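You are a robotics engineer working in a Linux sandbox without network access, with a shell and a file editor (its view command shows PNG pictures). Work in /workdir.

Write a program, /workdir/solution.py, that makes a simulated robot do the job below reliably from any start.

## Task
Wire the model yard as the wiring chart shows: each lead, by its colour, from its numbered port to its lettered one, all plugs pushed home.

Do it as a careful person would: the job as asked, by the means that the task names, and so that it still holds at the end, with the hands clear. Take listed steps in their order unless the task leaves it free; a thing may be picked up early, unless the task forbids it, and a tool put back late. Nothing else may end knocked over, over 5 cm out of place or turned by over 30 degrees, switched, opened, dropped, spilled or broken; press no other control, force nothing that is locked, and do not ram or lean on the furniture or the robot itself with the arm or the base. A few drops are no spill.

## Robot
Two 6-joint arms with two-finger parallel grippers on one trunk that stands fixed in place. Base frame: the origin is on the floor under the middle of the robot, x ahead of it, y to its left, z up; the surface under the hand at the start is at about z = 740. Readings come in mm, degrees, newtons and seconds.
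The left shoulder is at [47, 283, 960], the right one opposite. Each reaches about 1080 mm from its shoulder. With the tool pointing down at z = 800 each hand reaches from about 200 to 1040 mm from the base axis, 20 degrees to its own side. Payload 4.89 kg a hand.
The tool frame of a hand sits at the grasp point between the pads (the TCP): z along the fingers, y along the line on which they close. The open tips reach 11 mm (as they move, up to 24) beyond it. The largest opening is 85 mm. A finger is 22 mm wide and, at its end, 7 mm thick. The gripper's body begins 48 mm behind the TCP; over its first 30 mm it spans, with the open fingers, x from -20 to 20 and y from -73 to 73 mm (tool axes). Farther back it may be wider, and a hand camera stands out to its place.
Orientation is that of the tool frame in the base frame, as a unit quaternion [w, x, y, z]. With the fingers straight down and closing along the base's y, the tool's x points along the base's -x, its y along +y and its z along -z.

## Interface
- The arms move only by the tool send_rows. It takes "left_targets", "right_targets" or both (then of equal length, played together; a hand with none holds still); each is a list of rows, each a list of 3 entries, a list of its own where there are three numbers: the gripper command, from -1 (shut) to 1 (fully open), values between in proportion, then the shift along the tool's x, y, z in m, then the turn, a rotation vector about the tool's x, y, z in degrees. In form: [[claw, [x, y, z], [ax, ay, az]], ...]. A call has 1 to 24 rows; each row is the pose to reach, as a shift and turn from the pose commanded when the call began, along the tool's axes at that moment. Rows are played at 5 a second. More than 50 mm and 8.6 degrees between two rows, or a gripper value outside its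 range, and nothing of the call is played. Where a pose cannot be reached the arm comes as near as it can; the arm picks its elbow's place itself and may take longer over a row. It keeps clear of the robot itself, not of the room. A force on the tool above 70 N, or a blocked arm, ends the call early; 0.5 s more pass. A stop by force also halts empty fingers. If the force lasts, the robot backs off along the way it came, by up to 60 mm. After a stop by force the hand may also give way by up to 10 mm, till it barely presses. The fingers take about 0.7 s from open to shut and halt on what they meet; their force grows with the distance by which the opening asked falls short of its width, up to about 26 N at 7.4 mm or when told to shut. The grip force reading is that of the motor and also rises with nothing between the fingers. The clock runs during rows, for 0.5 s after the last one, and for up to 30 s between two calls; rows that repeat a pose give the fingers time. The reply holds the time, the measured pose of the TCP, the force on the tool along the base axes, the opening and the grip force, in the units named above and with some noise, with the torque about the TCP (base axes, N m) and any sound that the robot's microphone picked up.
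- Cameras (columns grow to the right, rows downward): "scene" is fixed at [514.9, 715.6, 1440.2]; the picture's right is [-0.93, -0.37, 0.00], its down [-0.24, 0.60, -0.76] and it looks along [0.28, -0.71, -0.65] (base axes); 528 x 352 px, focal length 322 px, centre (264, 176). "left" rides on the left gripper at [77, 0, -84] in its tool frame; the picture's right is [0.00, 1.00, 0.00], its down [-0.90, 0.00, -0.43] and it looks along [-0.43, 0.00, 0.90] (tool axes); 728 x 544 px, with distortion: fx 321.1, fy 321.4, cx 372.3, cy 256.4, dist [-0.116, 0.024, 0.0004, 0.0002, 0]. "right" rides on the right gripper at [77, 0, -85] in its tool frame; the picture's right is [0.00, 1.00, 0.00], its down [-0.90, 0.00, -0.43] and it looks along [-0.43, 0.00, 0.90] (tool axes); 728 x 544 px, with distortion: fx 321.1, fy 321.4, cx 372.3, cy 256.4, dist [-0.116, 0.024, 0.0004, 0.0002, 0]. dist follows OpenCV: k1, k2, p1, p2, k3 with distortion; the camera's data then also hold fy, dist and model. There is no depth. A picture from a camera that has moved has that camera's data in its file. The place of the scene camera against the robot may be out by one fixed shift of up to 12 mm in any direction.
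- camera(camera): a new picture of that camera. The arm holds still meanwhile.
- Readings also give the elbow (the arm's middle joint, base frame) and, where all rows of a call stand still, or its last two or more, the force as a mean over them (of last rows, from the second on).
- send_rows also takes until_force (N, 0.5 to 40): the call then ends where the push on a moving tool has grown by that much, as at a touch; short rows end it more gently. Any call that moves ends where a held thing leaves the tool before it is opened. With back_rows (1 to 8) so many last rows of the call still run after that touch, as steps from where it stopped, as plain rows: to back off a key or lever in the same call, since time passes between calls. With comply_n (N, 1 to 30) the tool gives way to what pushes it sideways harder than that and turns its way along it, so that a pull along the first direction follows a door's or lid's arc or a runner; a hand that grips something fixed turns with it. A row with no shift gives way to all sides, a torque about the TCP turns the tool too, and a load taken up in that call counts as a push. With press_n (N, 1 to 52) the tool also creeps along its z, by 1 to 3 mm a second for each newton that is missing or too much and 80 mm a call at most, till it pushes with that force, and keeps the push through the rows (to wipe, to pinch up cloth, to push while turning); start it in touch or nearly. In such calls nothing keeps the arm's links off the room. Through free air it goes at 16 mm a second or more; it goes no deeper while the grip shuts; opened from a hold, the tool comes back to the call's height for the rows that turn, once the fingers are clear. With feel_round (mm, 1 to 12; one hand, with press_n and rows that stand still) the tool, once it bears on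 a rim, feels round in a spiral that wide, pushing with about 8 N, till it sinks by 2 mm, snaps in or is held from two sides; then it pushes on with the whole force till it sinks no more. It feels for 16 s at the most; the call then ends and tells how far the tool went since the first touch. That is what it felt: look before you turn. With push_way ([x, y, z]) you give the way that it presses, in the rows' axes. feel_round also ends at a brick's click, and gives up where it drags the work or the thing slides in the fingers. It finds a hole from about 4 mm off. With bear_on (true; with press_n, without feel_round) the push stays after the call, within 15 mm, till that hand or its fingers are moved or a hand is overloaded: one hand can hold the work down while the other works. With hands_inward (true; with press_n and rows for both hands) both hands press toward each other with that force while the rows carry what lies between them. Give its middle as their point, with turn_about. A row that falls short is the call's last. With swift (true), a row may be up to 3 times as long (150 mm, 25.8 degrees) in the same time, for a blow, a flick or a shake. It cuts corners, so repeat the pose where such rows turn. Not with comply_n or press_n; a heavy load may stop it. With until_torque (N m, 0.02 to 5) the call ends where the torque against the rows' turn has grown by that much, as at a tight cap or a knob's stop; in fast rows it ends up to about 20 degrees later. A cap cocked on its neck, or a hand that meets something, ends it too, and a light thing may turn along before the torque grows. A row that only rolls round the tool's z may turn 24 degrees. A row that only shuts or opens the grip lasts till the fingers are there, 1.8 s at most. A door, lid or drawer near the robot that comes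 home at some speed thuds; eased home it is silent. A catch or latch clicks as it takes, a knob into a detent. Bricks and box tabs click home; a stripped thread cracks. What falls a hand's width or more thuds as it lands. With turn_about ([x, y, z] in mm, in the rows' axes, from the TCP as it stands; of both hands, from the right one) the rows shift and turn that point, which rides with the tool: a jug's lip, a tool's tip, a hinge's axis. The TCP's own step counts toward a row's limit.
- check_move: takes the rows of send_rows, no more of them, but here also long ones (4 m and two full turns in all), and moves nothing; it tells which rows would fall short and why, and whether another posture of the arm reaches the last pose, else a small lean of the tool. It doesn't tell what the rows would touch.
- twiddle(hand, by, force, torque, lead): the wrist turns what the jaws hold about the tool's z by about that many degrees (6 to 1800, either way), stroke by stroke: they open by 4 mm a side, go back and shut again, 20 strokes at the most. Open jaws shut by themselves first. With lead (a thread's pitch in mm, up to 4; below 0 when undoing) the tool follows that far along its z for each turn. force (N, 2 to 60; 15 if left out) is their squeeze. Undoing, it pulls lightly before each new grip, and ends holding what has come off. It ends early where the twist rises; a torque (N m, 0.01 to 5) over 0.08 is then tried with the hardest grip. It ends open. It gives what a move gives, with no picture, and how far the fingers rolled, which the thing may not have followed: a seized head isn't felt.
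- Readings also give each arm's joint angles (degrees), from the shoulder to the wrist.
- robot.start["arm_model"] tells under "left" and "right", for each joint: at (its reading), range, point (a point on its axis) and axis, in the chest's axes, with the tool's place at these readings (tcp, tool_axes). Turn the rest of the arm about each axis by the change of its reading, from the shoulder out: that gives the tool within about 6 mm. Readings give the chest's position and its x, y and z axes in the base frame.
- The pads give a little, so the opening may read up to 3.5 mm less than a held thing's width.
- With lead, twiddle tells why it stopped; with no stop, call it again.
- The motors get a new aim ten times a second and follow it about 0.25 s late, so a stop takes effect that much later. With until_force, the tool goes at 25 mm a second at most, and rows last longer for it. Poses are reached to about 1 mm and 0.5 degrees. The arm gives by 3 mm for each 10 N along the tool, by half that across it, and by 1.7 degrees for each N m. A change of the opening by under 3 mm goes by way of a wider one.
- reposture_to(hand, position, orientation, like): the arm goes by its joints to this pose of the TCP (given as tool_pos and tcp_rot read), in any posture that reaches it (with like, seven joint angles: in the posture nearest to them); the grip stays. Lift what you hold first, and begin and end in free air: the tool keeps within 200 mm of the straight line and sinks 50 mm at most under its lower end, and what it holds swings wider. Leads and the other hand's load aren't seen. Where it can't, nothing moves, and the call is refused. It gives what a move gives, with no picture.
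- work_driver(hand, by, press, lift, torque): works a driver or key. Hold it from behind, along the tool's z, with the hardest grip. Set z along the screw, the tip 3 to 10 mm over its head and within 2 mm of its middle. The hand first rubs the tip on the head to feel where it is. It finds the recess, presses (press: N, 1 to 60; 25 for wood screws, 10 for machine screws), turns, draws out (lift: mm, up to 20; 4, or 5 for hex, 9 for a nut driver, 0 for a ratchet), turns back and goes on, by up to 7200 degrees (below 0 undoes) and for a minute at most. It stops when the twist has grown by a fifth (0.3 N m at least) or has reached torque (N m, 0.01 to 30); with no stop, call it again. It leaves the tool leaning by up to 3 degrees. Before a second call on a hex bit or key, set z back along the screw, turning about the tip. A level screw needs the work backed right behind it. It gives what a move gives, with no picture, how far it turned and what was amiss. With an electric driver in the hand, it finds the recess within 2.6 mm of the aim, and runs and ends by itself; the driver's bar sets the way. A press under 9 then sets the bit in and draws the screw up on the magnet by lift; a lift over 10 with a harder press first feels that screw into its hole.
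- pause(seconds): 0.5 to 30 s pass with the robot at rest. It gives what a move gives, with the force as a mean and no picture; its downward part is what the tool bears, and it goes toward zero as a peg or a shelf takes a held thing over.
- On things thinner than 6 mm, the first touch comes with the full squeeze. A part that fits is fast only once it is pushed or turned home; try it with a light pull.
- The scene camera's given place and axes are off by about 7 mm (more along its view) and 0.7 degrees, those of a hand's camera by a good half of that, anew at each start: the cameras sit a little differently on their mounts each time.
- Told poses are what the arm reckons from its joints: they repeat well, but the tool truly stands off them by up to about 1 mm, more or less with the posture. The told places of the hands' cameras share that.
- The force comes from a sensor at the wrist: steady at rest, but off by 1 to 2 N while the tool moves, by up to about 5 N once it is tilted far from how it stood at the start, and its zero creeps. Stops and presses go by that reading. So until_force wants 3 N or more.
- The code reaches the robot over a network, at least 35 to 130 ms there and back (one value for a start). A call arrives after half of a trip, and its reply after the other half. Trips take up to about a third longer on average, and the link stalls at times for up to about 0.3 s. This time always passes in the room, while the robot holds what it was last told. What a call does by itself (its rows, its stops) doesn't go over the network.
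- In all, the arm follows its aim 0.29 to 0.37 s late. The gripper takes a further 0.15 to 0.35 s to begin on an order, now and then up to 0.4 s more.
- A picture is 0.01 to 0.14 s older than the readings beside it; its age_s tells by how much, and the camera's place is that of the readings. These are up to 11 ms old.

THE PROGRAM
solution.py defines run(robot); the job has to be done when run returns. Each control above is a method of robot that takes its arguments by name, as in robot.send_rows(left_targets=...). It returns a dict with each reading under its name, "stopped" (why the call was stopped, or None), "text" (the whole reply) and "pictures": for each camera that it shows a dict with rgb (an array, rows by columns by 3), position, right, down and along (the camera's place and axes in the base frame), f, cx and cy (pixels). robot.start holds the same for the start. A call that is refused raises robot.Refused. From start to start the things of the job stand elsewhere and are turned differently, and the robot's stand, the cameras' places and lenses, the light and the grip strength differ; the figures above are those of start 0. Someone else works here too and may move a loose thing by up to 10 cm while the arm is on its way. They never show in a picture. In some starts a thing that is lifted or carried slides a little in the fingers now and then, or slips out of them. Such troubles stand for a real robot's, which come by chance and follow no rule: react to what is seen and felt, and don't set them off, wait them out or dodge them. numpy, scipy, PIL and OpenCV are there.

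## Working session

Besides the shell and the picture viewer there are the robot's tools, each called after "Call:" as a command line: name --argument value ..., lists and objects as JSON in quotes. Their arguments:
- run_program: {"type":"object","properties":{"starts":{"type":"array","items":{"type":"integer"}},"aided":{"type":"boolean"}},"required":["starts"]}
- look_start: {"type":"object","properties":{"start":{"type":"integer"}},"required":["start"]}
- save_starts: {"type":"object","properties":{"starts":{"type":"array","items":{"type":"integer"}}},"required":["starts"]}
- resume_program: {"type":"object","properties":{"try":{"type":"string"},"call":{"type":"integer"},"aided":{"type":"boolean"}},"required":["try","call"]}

Start 0 reads:
t: 0.0
left_tool_pos: [505.5, 242.4, 1105.1]
left_tcp_rot: [0.0, 0.0, 1.0, 0.0]
left_ft_force: [0.0, 0.0, 0.0]
left_moment: [0.0, 0.0, 0.0]
left_width: 85.2
left_grasp_force: 0.1
left_joint angles: [5.5, -4.0, 0.0, 99.4, 95.4, 90.0, 5.5]
left_elbow: [30.0, 416.2, 1384.1]
right_tool_pos: [532.7, -174.8, 1007.9]
right_tcp_rot: [0.0, 0.0, 1.0, 0.0]
right_ft_force: [0.0, 0.0, 0.0]
right_moment: [0.0, 0.0, 0.0]
right_width: 85.2
right_grasp_force: 0.1
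right_joint angles: [12.9, 6.3, 0.0, 103.4, 109.7, 90.0, 12.9]
right_elbow: [103.9, -403.0, 1381.9]
chest position: [0.2, -0.1, 959.9]
chest axes: [[1.0, 0.0, 0.0], [0.0, 1.0, 0.0], [0.0, 0.0, 1.0]]
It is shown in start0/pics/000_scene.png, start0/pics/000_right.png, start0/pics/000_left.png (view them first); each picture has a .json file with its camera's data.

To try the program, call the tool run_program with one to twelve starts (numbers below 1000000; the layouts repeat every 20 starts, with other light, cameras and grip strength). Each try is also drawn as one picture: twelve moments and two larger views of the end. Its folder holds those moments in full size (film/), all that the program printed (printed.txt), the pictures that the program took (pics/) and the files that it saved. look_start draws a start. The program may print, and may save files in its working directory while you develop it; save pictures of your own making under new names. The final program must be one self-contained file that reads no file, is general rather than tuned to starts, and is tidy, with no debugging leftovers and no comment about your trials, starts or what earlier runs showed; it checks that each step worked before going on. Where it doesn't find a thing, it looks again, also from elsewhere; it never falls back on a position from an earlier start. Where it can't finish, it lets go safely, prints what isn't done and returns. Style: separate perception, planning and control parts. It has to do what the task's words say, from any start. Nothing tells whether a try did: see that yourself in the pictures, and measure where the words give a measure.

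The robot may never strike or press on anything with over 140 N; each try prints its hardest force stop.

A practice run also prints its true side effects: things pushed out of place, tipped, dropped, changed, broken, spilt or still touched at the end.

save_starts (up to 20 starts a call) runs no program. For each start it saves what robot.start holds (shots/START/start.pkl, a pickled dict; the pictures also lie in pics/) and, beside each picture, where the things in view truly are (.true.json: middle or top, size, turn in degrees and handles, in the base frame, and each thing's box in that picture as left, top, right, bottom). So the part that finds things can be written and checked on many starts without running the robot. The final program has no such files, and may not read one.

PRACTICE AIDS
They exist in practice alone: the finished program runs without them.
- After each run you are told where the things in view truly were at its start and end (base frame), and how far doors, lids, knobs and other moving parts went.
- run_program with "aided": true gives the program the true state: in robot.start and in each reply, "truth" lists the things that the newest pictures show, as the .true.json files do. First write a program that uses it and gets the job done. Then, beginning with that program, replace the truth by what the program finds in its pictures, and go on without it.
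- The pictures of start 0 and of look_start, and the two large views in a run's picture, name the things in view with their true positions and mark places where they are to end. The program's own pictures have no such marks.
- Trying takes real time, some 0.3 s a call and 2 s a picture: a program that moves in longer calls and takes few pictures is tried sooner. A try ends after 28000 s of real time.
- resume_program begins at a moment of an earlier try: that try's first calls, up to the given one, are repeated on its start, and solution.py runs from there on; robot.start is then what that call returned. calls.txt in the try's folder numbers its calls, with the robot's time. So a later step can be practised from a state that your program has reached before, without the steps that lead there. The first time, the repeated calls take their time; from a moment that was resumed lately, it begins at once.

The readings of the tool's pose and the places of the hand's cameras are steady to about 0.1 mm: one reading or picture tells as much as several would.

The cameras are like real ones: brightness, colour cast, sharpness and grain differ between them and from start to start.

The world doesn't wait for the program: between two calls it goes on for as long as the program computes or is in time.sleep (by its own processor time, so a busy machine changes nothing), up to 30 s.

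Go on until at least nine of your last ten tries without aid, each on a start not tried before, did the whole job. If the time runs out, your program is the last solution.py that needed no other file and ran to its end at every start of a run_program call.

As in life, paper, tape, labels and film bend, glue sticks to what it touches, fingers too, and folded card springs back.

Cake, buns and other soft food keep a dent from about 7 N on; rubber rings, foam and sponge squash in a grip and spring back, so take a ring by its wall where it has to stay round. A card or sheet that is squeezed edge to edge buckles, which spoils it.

```bash
cd /workdir; ls -laR . | head -50; cat start0/pics/*.json; nproc; free -g; python3 -V; pip list 2>/dev/null
```

```text
.:
total 16
drwxr-xr-x  4 agent agent 4096 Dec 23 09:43 .
drwxr-xr-x 22 root  root  4096 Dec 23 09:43 ..
drwxr-xr-x  2 agent agent 4096 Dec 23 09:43 pics
drwxr-xr-x  3 agent agent 4096 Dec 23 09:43 start0

./pics:
total 8
drwxr-xr-x 2 agent agent 4096 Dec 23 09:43 .
drwxr-xr-x 4 agent agent 4096 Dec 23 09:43 ..

./start0:
total 12
drwxr-xr-x 3 agent agent 4096 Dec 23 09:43 .
drwxr-xr-x 4 agent agent 4096 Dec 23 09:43 ..
drwxr-xr-x 2 agent agent 4096 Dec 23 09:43 pics

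./start0/pics:
total 1376
drwxr-xr-x 2 agent agent   4096 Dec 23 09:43 .
drwxr-xr-x 3 agent agent   4096 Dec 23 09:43 ..
-rw-r--r-- 1 agent agent    271 Jan  1  1970 000_left.json
-rw-r--r-- 1 agent agent 489057 Jan  1  1970 000_left.png
-rw-r--r-- 1 agent agent    272 Jan  1  1970 000_right.json
-rw-r--r-- 1 agent agent 581879 Jan  1  1970 000_right.png
-rw-r--r-- 1 agent agent    195 Jan  1  1970 000_scene.json
-rw-r--r-- 1 agent agent 308301 Jan  1  1970 000_scene.png
{"position": [429.4, 243.1, 1188.5], "right": [0.0014, 1.0, -0.0006], "down": [0.9021, -0.0011, 0.4315], "along": [0.4315, -0.0011, -0.9021], "f": 321.1, "cx": 372.3, "cy": 256.4, "fy": 321.4, "dist": [-0.116, 0.024, 0.0004, 0.0002, 0], "model": "radial", "age_s": 0.051}{"position": [455.5, -174.0, 1091.8], "right": [0.0021, 1.0, -0.0004], "down": [0.9025, -0.0017, 0.4306], "along": [0.4306, -0.0013, -0.9025], "f": 321.1, "cx": 372.3, "cy": 256.4, "fy": 321.4, "dist": [-0.116, 0.024, 0.0004, 0.0002, 0], "model": "radial", "age_s": 0.047}{"position": [514.9, 715.6, 1440.2], "right": [-0.9291, -0.3697, 0.0], "down": [-0.2404, 0.6041, -0.7598], "along": [0.2809, -0.706, -0.6501], "f": 322.3, "cx": 264.0, "cy": 176.0, "age_s": 0.04}2
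               total        used        free      shared  buff/cache   available
Mem:               3           0           3           0           0           3
Swap:              0           0           0
Python 3.13.15
```

View /workdir/start0/pics/000_scene.png

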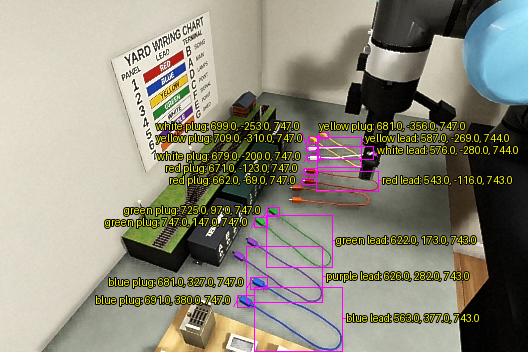

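View /workdir/start0/pics/000_right.png

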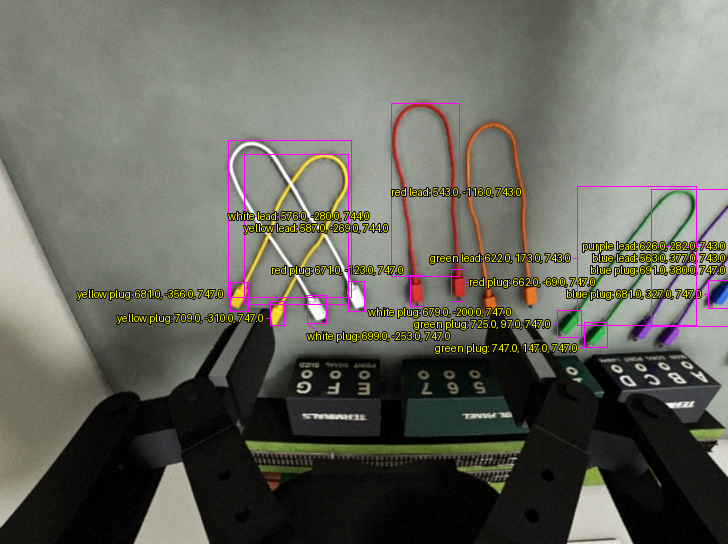

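View /workdir/start0/pics/000_left.png

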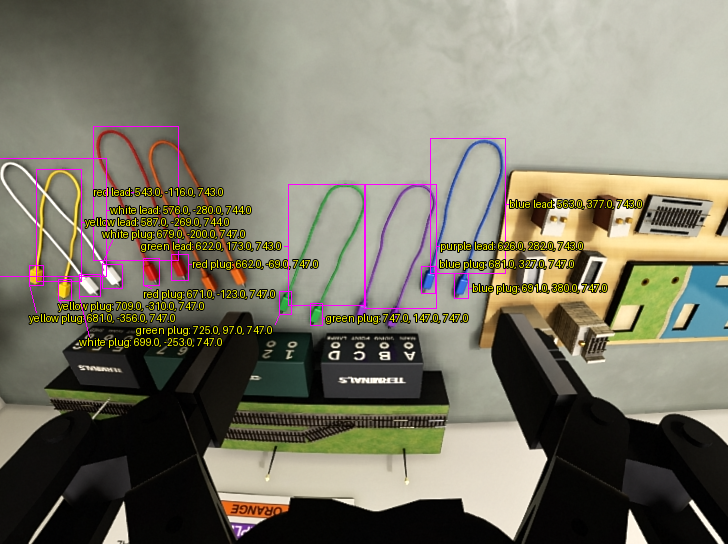

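Call:
save_starts --starts '[0,1,2,3,4,5,6,7,8,9,10,11,12,13,14,15,16,17,18,19]'

```text
shots/0: start.pkl, pics/000_scene.true.json, pics/000_right.true.json, pics/000_left.true.json
shots/1: start.pkl, pics/000_scene.true.json, pics/000_right.true.json, pics/000_left.true.json
shots/2: start.pkl, pics/000_scene.true.json, pics/000_right.true.json, pics/000_left.true.json
shots/3: start.pkl, pics/000_scene.true.json, pics/000_right.true.json, pics/000_left.true.json
shots/4: start.pkl, pics/000_scene.true.json, pics/000_right.true.json, pics/000_left.true.json
shots/5: start.pkl, pics/000_scene.true.json, pics/000_right.true.json, pics/000_left.true.json
shots/6: start.pkl, pics/000_scene.true.json, pics/000_right.true.json, pics/000_left.true.json
shots/7: start.pkl, pics/000_scene.true.json, pics/000_right.true.json, pics/000_left.true.json
shots/8: start.pkl, pics/000_scene.true.json, pics/000_right.true.json, pics/000_left.true.json
shots/9: start.pkl, pics/000_scene.true.json, pics/000_right.true.json, pics/000_left.true.json
shots/10: start.pkl, pics/000_scene.true.json, pics/000_right.true.json, pics/000_left.true.json
shots/11: start.pkl, pics/000_scene.true.json, pics/000_right.true.json, pics/000_left.true.json
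shots/12: start.pkl, pics/000_scene.true.json, pics/000_right.true.json, pics/000_left.true.json
shots/13: start.pkl, pics/000_scene.true.json, pics/000_right.true.json, pics/000_left.true.json
shots/14: start.pkl, pics/000_scene.true.json, pics/000_right.true.json, pics/000_left.true.json
shots/15: start.pkl, pics/000_scene.true.json, pics/000_right.true.json, pics/000_left.true.json
shots/16: start.pkl, pics/000_scene.true.json, pics/000_right.true.json, pics/000_left.true.json
shots/17: start.pkl, pics/000_scene.true.json, pics/000_right.true.json, pics/000_left.true.json
shots/18: start.pkl, pics/000_scene.true.json, pics/000_right.true.json, pics/000_left.true.json
shots/19: start.pkl, pics/000_scene.true.json, pics/000_right.true.json, pics/000_left.true.json
```

```bash
cd /workdir; ls -R shots/0; for f in shots/0/pics/*.true.json; do echo $f; cat $f; echo; done; python3 -c "
import pickle
s=pickle.load(open('shots/0/start.pkl','rb'))
for k,v in s.items():
    if k=='pictures':
        for c,p in v.items(): print(c,{a:(b if a!='rgb' else b.shape) for a,b in p.items()})
    else: print(k,':',v)
import cv2,scipy,numpy,PIL
print(cv2.__version__,scipy.__version__,numpy.__version__,PIL.__version__)
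"; fc-list | head -30; python3 -c "import torch" ; python3 -c "import matplotlib"; python3 -c "import sklearn"
```

```text
shots/0:
pics
start.pkl

shots/0/pics:
000_left.json
000_left.png
000_left.true.json
000_right.json
000_right.png
000_right.true.json
000_scene.json
000_scene.png
000_scene.true.json
shots/0/pics/000_left.true.json
{"time_s": 0.0, "things": [{"name": "red lead", "centre": [543.0, -116.0, 743.0], "corners": [[457.0, -111.0, 742.0], [462.0, -150.0, 742.0], [650.0, -126.0, 747.0], [641.0, -73.0, 747.0]], "top_z": 747.0, "box": [93, 126, 178, 260]}, {"name": "red plug", "centre": [662.0, -69.0, 747.0], "size": [14.0, 14.0, 46.0], "yaw": -81.0, "tilt": 90, "foot_top_z": [740.0, 754.0], "box": [171, 254, 188, 280]}, {"name": "red plug", "centre": [671.0, -123.0, 747.0], "size": [14.0, 14.0, 46.0], "yaw": -81.0, "tilt": 90, "foot_top_z": [740.0, 754.0], "box": [143, 258, 159, 285]}, {"name": "blue lead", "centre": [563.0, 377.0, 743.0], "corners": [[478.0, 374.0, 742.0], [660.0, 331.0, 747.0], [670.0, 384.0, 747.0], [485.0, 411.0, 742.0]], "top_z": 747.0, "box": [430, 138, 505, 273]}, {"name": "blue plug", "centre": [691.0, 380.0, 747.0], "size": [14.0, 14.0, 46.0], "yaw": -101.0, "tilt": 90, "foot_top_z": [740.0, 754.0], "box": [454, 273, 468, 298]}, {"name": "blue plug", "centre": [681.0, 327.0, 747.0], "size": [14.0, 14.0, 46.0], "yaw": -101.0, "tilt": 90, "foot_top_z": [740.0, 754.0], "box": [421, 266, 435, 293]}, {"name": "yellow lead", "centre": [587.0, -269.0, 744.0], "corners": [[504.0, -239.0, 742.0], [663.0, -345.0, 747.0], [691.0, -300.0, 747.0], [520.0, -209.0, 743.0]], "top_z": 747.0, "box": [36, 169, 81, 281]}, {"name": "yellow plug", "centre": [709.0, -310.0, 747.0], "size": [14.0, 14.0, 46.0], "yaw": -121.0, "tilt": 90, "foot_top_z": [740.0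, 754.0], "box": [58, 279, 71, 300]}, {"name": "yellow plug", "centre": [681.0, -356.0, 747.0], "size": [14.0, 14.0, 46.0], "yaw": -121.0, "tilt": 90, "foot_top_z": [740.0, 754.0], "box": [29, 265, 43, 285]}, {"name": "green lead", "centre": [622.0, 173.0, 743.0], "corners": [[537.0, 189.0, 742.0], [706.0, 106.0, 747.0], [728.0, 155.0, 747.0], [552.0, 227.0, 742.0]], "top_z": 747.0, "box": [288, 184, 365, 305]}, {"name": "green plug", "centre": [747.0, 147.0, 747.0], "size": [14.0, 14.0, 46.0], "yaw": -114.0, "tilt": 90, "foot_top_z": [740.0, 754.0], "box": [310, 303, 322, 325]}, {"name": "green plug", "centre": [725.0, 97.0, 747.0], "size": [14.0, 14.0, 46.0], "yaw": -114.0, "tilt": 90, "foot_top_z": [740.0, 754.0], "box": [279, 291, 291, 314]}, {"name": "white lead", "centre": [576.0, -280.0, 744.0], "corners": [[490.0, -302.0, 744.0], [508.0, -336.0, 742.0], [680.0, -261.0, 748.0], [659.0, -208.0, 747.0]], "top_z": 748.0, "box": [-1, 158, 106, 276]}, {"name": "white plug", "centre": [679.0, -200.0, 747.0], "size": [14.0, 14.0, 46.0], "yaw": -69.0, "tilt": 90, "foot_top_z": [740.0, 754.0], "box": [102, 264, 122, 288]}, {"name": "white plug", "centre": [699.0, -253.0, 747.0], "size": [14.0, 14.0, 46.0], "yaw": -67.0, "tilt": 89, "foot_top_z": [740.0, 755.0], "box": [79, 274, 100, 296]}, {"name": "purple lead", "centre": [626.0, 282.0, 743.0], "corners": [[538.0, 290.0, 742.0], [719.0, 228.0, 747.0], [734.0, 280.0, 747.0], [545.0, 323.0, 742.0]], "top_z": 747.0, "box": [364, 184, 436, 308]}]}
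shots/0/pics/000_right.true.json
{"time_s": 0.0, "things": [{"name": "red lead", "centre": [543.0, -116.0, 743.0], "corners": [[457.0, -111.0, 742.0], [462.0, -150.0, 742.0], [650.0, -126.0, 747.0], [641.0, -73.0, 747.0]], "top_z": 747.0, "box": [391, 103, 459, 276]}, {"name": "red plug", "centre": [662.0, -69.0, 747.0], "size": [14.0, 14.0, 46.0], "yaw": -81.0, "tilt": 90, "foot_top_z": [740.0, 754.0], "box": [451, 269, 465, 301]}, {"name": "red plug", "centre": [671.0, -123.0, 747.0], "size": [14.0, 14.0, 46.0], "yaw": -81.0, "tilt": 90, "foot_top_z": [740.0, 754.0], "box": [410, 275, 423, 306]}, {"name": "blue lead", "centre": [563.0, 377.0, 743.0], "corners": [[478.0, 374.0, 742.0], [660.0, 331.0, 747.0], [670.0, 384.0, 747.0], [485.0, 411.0, 742.0]], "top_z": 747.0, "box": [729, 229, 761, 288]}, {"name": "blue plug", "centre": [691.0, 380.0, 747.0], "size": [14.0, 14.0, 46.0], "yaw": -101.0, "tilt": 90, "foot_top_z": [740.0, 754.0], "box": [736, 286, 761, 313]}, {"name": "blue plug", "centre": [681.0, 327.0, 747.0], "size": [14.0, 14.0, 46.0], "yaw": -101.0, "tilt": 90, "foot_top_z": [740.0, 754.0], "box": [708, 280, 733, 308]}, {"name": "yellow lead", "centre": [587.0, -269.0, 744.0], "corners": [[504.0, -239.0, 742.0], [663.0, -345.0, 747.0], [691.0, -300.0, 747.0], [520.0, -209.0, 743.0]], "top_z": 747.0, "box": [244, 154, 348, 304]}, {"name": "yellow plug", "centre": [709.0, -310.0, 747.0], "size": [14.0, 14.0, 46.0], "yaw": -121.0, "tilt": 90, "foot_top_z": [740.0, 754.0], "box": [270, 301, 284, 325]}, {"name": "yellow plug", "centre": [681.0, -356.0, 747.0], "size": [14.0, 14.0, 46.0], "yaw": -121.0, "tilt": 90, "foot_top_z": [740.0, 754.0], "box": [230, 282, 248, 311]}, {"name": "green lead", "centre": [622.0, 173.0, 743.0], "corners": [[537.0, 189.0, 742.0],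 [706.0, 106.0, 747.0], [728.0, 155.0, 747.0], [552.0, 227.0, 742.0]], "top_z": 747.0, "box": [577, 186, 696, 325]}, {"name": "green plug", "centre": [747.0, 147.0, 747.0], "size": [14.0, 14.0, 46.0], "yaw": -114.0, "tilt": 90, "foot_top_z": [740.0, 754.0], "box": [584, 322, 607, 347]}, {"name": "green plug", "centre": [725.0, 97.0, 747.0], "size": [14.0, 14.0, 46.0], "yaw": -114.0, "tilt": 90, "foot_top_z": [740.0, 754.0], "box": [557, 310, 581, 337]}, {"name": "white lead", "centre": [576.0, -280.0, 744.0], "corners": [[490.0, -302.0, 744.0], [508.0, -336.0, 742.0], [680.0, -261.0, 748.0], [659.0, -208.0, 747.0]], "top_z": 748.0, "box": [228, 140, 351, 297]}, {"name": "white plug", "centre": [679.0, -200.0, 747.0], "size": [14.0, 14.0, 46.0], "yaw": -69.0, "tilt": 90, "foot_top_z": [740.0, 754.0], "box": [348, 281, 364, 311]}, {"name": "white plug", "centre": [699.0, -253.0, 747.0], "size": [14.0, 14.0, 46.0], "yaw": -67.0, "tilt": 89, "foot_top_z": [740.0, 755.0], "box": [307, 295, 326, 323]}, {"name": "purple lead", "centre": [626.0, 282.0, 743.0], "corners": [[538.0, 290.0, 742.0], [719.0, 228.0, 747.0], [734.0, 280.0, 747.0], [545.0, 323.0, 742.0]], "top_z": 747.0, "box": [651, 189, 761, 326]}]}
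shots/0/pics/000_scene.true.json
{"time_s": 0.0, "things": [{"name": "red lead", "centre": [543.0, -116.0, 743.0], "corners": [[457.0, -111.0, 742.0], [462.0, -150.0, 742.0], [650.0, -126.0, 747.0], [641.0, -73.0, 747.0]], "top_z": 747.0, "box": [316, 171, 378, 191]}, {"name": "red plug", "centre": [662.0, -69.0, 747.0], "size": [14.0, 14.0, 46.0], "yaw": -81.0, "tilt": 90, "foot_top_z": [740.0, 754.0], "box": [302, 178, 316, 184]}, {"name": "red plug", "centre": [671.0, -123.0, 747.0], "size": [14.0, 14.0, 46.0], "yaw": -81.0, "tilt": 90, "foot_top_z": [740.0, 754.0], "box": [304, 168, 317, 174]}, {"name": "blue lead", "centre": [563.0, 377.0, 743.0], "corners": [[478.0, 374.0, 742.0], [660.0, 331.0, 747.0], [670.0, 384.0, 747.0], [485.0, 411.0, 742.0]], "top_z": 747.0, "box": [254, 287, 342, 351]}, {"name": "blue plug", "centre": [691.0, 380.0, 747.0], "size": [14.0, 14.0, 46.0], "yaw": -101.0, "tilt": 90, "foot_top_z": [740.0, 754.0], "box": [237, 295, 254, 307]}, {"name": "blue plug", "centre": [681.0, 327.0, 747.0], "size": [14.0, 14.0, 46.0], "yaw": -101.0, "tilt": 90, "foot_top_z": [740.0, 754.0], "box": [250, 277, 267, 289]}, {"name": "yellow lead", "centre": [587.0, -269.0, 744.0], "corners": [[504.0, -239.0, 742.0], [663.0, -345.0, 747.0], [691.0, -300.0, 747.0], [520.0, -209.0, 743.0]], "top_z": 747.0, "box": [317, 137, 361, 167]}, {"name": "yellow plug", "centre": [709.0, -310.0, 747.0], "size": [14.0, 14.0, 46.0], "yaw": -121.0, "tilt": 90, "foot_top_z": [740.0, 754.0], "box": [309, 136, 318, 143]}, {"name": "yellow plug", "centre": [681.0, -356.0, 747.0], "size": [14.0, 14.0, 46.0], "yaw": -121.0, "tilt": 90, "foot_top_z": [740.0, 754.0], "box": [319, 132, 328, 138]}, {"name": "green lead", "centre": [622.0, 173.0, 743.0], "corners": [[537.0, 189.0, 742.0],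 [706.0, 106.0, 747.0], [728.0, 155.0, 747.0], [552.0, 227.0, 742.0]], "top_z": 747.0, "box": [266, 215, 332, 267]}, {"name": "green plug", "centre": [747.0, 147.0, 747.0], "size": [14.0, 14.0, 46.0], "yaw": -114.0, "tilt": 90, "foot_top_z": [740.0, 754.0], "box": [254, 217, 267, 227]}, {"name": "green plug", "centre": [725.0, 97.0, 747.0], "size": [14.0, 14.0, 46.0], "yaw": -114.0, "tilt": 90, "foot_top_z": [740.0, 754.0], "box": [267, 207, 279, 216]}, {"name": "white lead", "centre": [576.0, -280.0, 744.0], "corners": [[490.0, -302.0, 744.0], [508.0, -336.0, 742.0], [680.0, -261.0, 748.0], [659.0, -208.0, 747.0]], "top_z": 748.0, "box": [318, 146, 373, 159]}, {"name": "white plug", "centre": [679.0, -200.0, 747.0], "size": [14.0, 14.0, 46.0], "yaw": -69.0, "tilt": 90, "foot_top_z": [740.0, 754.0], "box": [307, 155, 320, 160]}, {"name": "white plug", "centre": [699.0, -253.0, 747.0], "size": [14.0, 14.0, 46.0], "yaw": -67.0, "tilt": 89, "foot_top_z": [740.0, 755.0], "box": [306, 146, 318, 151]}, {"name": "purple lead", "centre": [626.0, 282.0, 743.0], "corners": [[538.0, 290.0, 742.0], [719.0, 228.0, 747.0], [734.0, 280.0, 747.0], [545.0, 323.0, 742.0]], "top_z": 747.0, "box": [246, 246, 322, 302]}]}
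stopped : None
text : t: 0.0
left_tool_pos: [505.5, 242.4, 1105.1]
left_tcp_rot: [0.0, 0.0, 1.0, 0.0]
left_ft_force: [0.0, 0.0, 0.0]
left_moment: [0.0, 0.0, 0.0]
left_width: 85.2
left_grasp_force: 0.1
left_joint angles: [5.5, -4.0, 0.0, 99.4, 95.4, 90.0, 5.5]
left_elbow: [30.0, 416.2, 1384.1]
right_tool_pos: [532.7, -174.8, 1007.9]
right_tcp_rot: [0.0, 0.0, 1.0, 0.0]
right_ft_force: [0.0, 0.0, 0.0]
right_moment: [0.0, 0.0, 0.0]
right_width: 85.2
right_grasp_force: 0.1
right_joint angles: [12.9, 6.3, 0.0, 103.4, 109.7, 90.0, 12.9]
right_elbow: [103.9, -403.0, 1381.9]
chest position: [0.2, -0.1, 959.9]
chest axes: [[1.0, 0.0, 0.0], [0.0, 1.0, 0.0], [0.0, 0.0, 1.0]]
t : 0.0
left_tool_pos : [505.5, 242.4, 1105.1]
left_tcp_rot : [0.0, 0.0, 1.0, 0.0]
left_ft_force : [0.0, 0.0, 0.0]
left_moment : [0.0, 0.0, 0.0]
left_width : 85.2
left_grasp_force : 0.1
left_joint angles : [5.5, -4.0, 0.0, 99.4, 95.4, 90.0, 5.5]
left_elbow : [30.0, 416.2, 1384.1]
right_tool_pos : [532.7, -174.8, 1007.9]
right_tcp_rot : [0.0, 0.0, 1.0, 0.0]
right_ft_force : [0.0, 0.0, 0.0]
right_moment : [0.0, 0.0, 0.0]
right_width : 85.2
right_grasp_force : 0.1
right_joint angles : [12.9, 6.3, 0.0, 103.4, 109.7, 90.0, 12.9]
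right_elbow : [103.9, -403.0, 1381.9]
chest position : [0.2, -0.1, 959.9]
chest axes : [[1.0, 0.0, 0.0], [0.0, 1.0, 0.0], [0.0, 0.0, 1.0]]
scene {'position': array([ 514.9,  715.6, 1440.2]), 'right': array([-0.9291, -0.3697,  0.    ]), 'down': array([-0.2404,  0.6041, -0.7598]), 'along': array([ 0.2809, -0.706 , -0.6501]), 'f': 322.3, 'cx': 264.0, 'cy': 176.0, 'age_s': 0.04, 'rgb': (352, 528, 3)}
right {'position': array([ 455.5, -174. , 1091.8]), 'right': array([ 2.1e-03,  1.0e+00, -4.0e-04]), 'down': array([ 0.9025, -0.0017,  0.4306]), 'along': array([ 0.4306, -0.0013, -0.9025]), 'f': 321.1, 'cx': 372.3, 'cy': 256.4, 'fy': 321.4, 'dist': array([-0.116 ,  0.024 ,  0.0004,  0.0002,  0.    ]), 'model': 'radial', 'age_s': 0.047, 'rgb': (544, 728, 3)}
left {'position': array([ 429.4,  243.1, 1188.5]), 'right': array([ 1.4e-03,  1.0e+00, -6.0e-04]), 'down': array([ 0.9021, -0.0011,  0.4315]), 'along': array([ 0.4315, -0.0011, -0.9021]), 'f': 321.1, 'cx': 372.3, 'cy': 256.4, 'fy': 321.4, 'dist': array([-0.116 ,  0.024 ,  0.0004,  0.0002,  0.    ]), 'model': 'radial', 'age_s': 0.051, 'rgb': (544, 728, 3)}
arm_model : {'left': {'at': [5.51, -4.02, 0.0, 99.44, 95.44, 89.99, 5.51], 'range': [[-170.0, 170.0], [-95.0, 112.0], [0.0, 0.0], [2.0, 164.0], [-66.0, 273.0], [-170.0, 170.0], [-175.0, 175.0]], 'point': [[60.0, 420.0, 0.0], [46.7, 282.6, 0.0], [46.7, 282.6, 0.0], [29.7, 415.9, 424.0], [418.1, 378.4, 387.0], [405.9, 252.0, 387.0], [505.5, 242.4, 287.0]], 'axis': [[0.0, 0.0, -1.0], [0.0961, 0.9954, 0.0], [0.0, 0.0, 0.0], [0.0961, 0.9954, 0.0], [-0.0961, -0.9954, 0.0], [0.9954, -0.0961, 0.0004], [-0.0004, 0.0002, 1.0]], 'slides': [False, False, False, False, False, False, False], 'tcp': [505.5, 242.4, 145.0], 'tool_axes': [[-1.0, 0.0, -0.0004], [0.0, 1.0, -0.0002], [0.0004, -0.0002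, -1.0]]}, 'right': {'at': [12.86, 6.29, 0.0, 103.44, 109.72, 90.01, 12.9], 'range': [[-170.0, 170.0], [-95.0, 112.0], [0.0, 0.0], [2.0, 164.0], [-66.0, 273.0], [-170.0, 170.0], [-175.0, 175.0]], 'point': [[60.0, -420.0, 0.0], [29.3, -285.5, 0.0], [29.3, -285.5, 0.0], [103.9, -402.8, 422.4], [463.6, -320.7, 290.1], [435.3, -196.9, 290.1], [532.8, -174.6, 190.0]], 'axis': [[0.0, 0.0, 1.0], [-0.2226, 0.9749, 0.0], [0.0, 0.0, 0.0], [-0.2226, 0.9749, 0.0], [0.2226, -0.9749, 0.0], [-0.9749, -0.2226, 0.0003], [-0.0003, -0.0003, -1.0]], 'slides': [False, False, False, False, False, False, False], 'tcp': [532.7, -174.7, 48.0], 'tool_axes': [[-1.0, 0.0006, 0.0003], [0.0006, 1.0, -0.0003], [-0.0003, -0.0003, -1.0]]}}
4.12.0 1.16.1 2.3.5 12.3.0bash: fc-list: command not found
Traceback (most recent call last):
  File "<string>", line 1, in <module>
    import torch
ModuleNotFoundError: No module named 'torch'
Traceback (most recent call last):
  File "<string>", line 1, in <module>
    import matplotlib
ModuleNotFoundError: No module named 'matplotlib'
Traceback (most recent call last):
  File "<string>", line 1, in <module>
    import sklearn
ModuleNotFoundError: No module named 'sklearn'
```

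```bash
cd /workdir; mkdir -p v; cat > mont.py <<'E'
import cv2,numpy as np,sys
def mont(files,out,cols=2,scale=1.0,crop=None,labels=None):
    ims=[]
    for i,f in enumerate(files):
        im=cv2.imread(f) if isinstance(f,str) else f
        if crop: im=im[crop[1]:crop[3],crop[0]:crop[2]]
        im=cv2.resize(im,None,fx=scale,fy=scale,interpolation=cv2.INTER_CUBIC if scale>1 else cv2.INTER_AREA)
        if labels: cv2.putText(im,str(labels[i]),(4,16),0,0.55,(255,0,255),2)
        ims.append(im)
    h=max(i.shape[0] for i in ims);w=max(i.shape[1] for i in ims)
    rows=(len(ims)+cols-1)//cols
    M=np.zeros((rows*h,cols*w,3),np.uint8)
    for k,im in enumerate(ims):
        M[k//cols*h:k//cols*h+im.shape[0],k%cols*w:k%cols*w+im.shape[1]]=im
    cv2.imwrite(out,M)
E
python3 -c "
from mont import *
mont([f'shots/{i}/pics/000_scene.png' for i in range(12)],'v/a.png',3,labels=range(12))
mont([f'shots/{i}/pics/000_scene.png' for i in range(12,20)],'v/b.png',3,labels=range(12,20))
mont([f'shots/0/pics/000_scene.png'],'v/c.png',1,3)
mont([f'shots/0/pics/000_right.png'],'v/d.png',1,3,crop=(200,230,728,500))
"; ldd --version | head -1; which gcc cc g++
```

```text
bash: ldd: command not found
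which: no gcc in (/usr/local/sbin:/usr/local/bin:/usr/sbin:/usr/bin:/sbin:/bin)
which: no cc in (/usr/local/sbin:/usr/local/bin:/usr/sbin:/usr/bin:/sbin:/bin)
which: no g++ in (/usr/local/sbin:/usr/local/bin:/usr/sbin:/usr/bin:/sbin:/bin)
```

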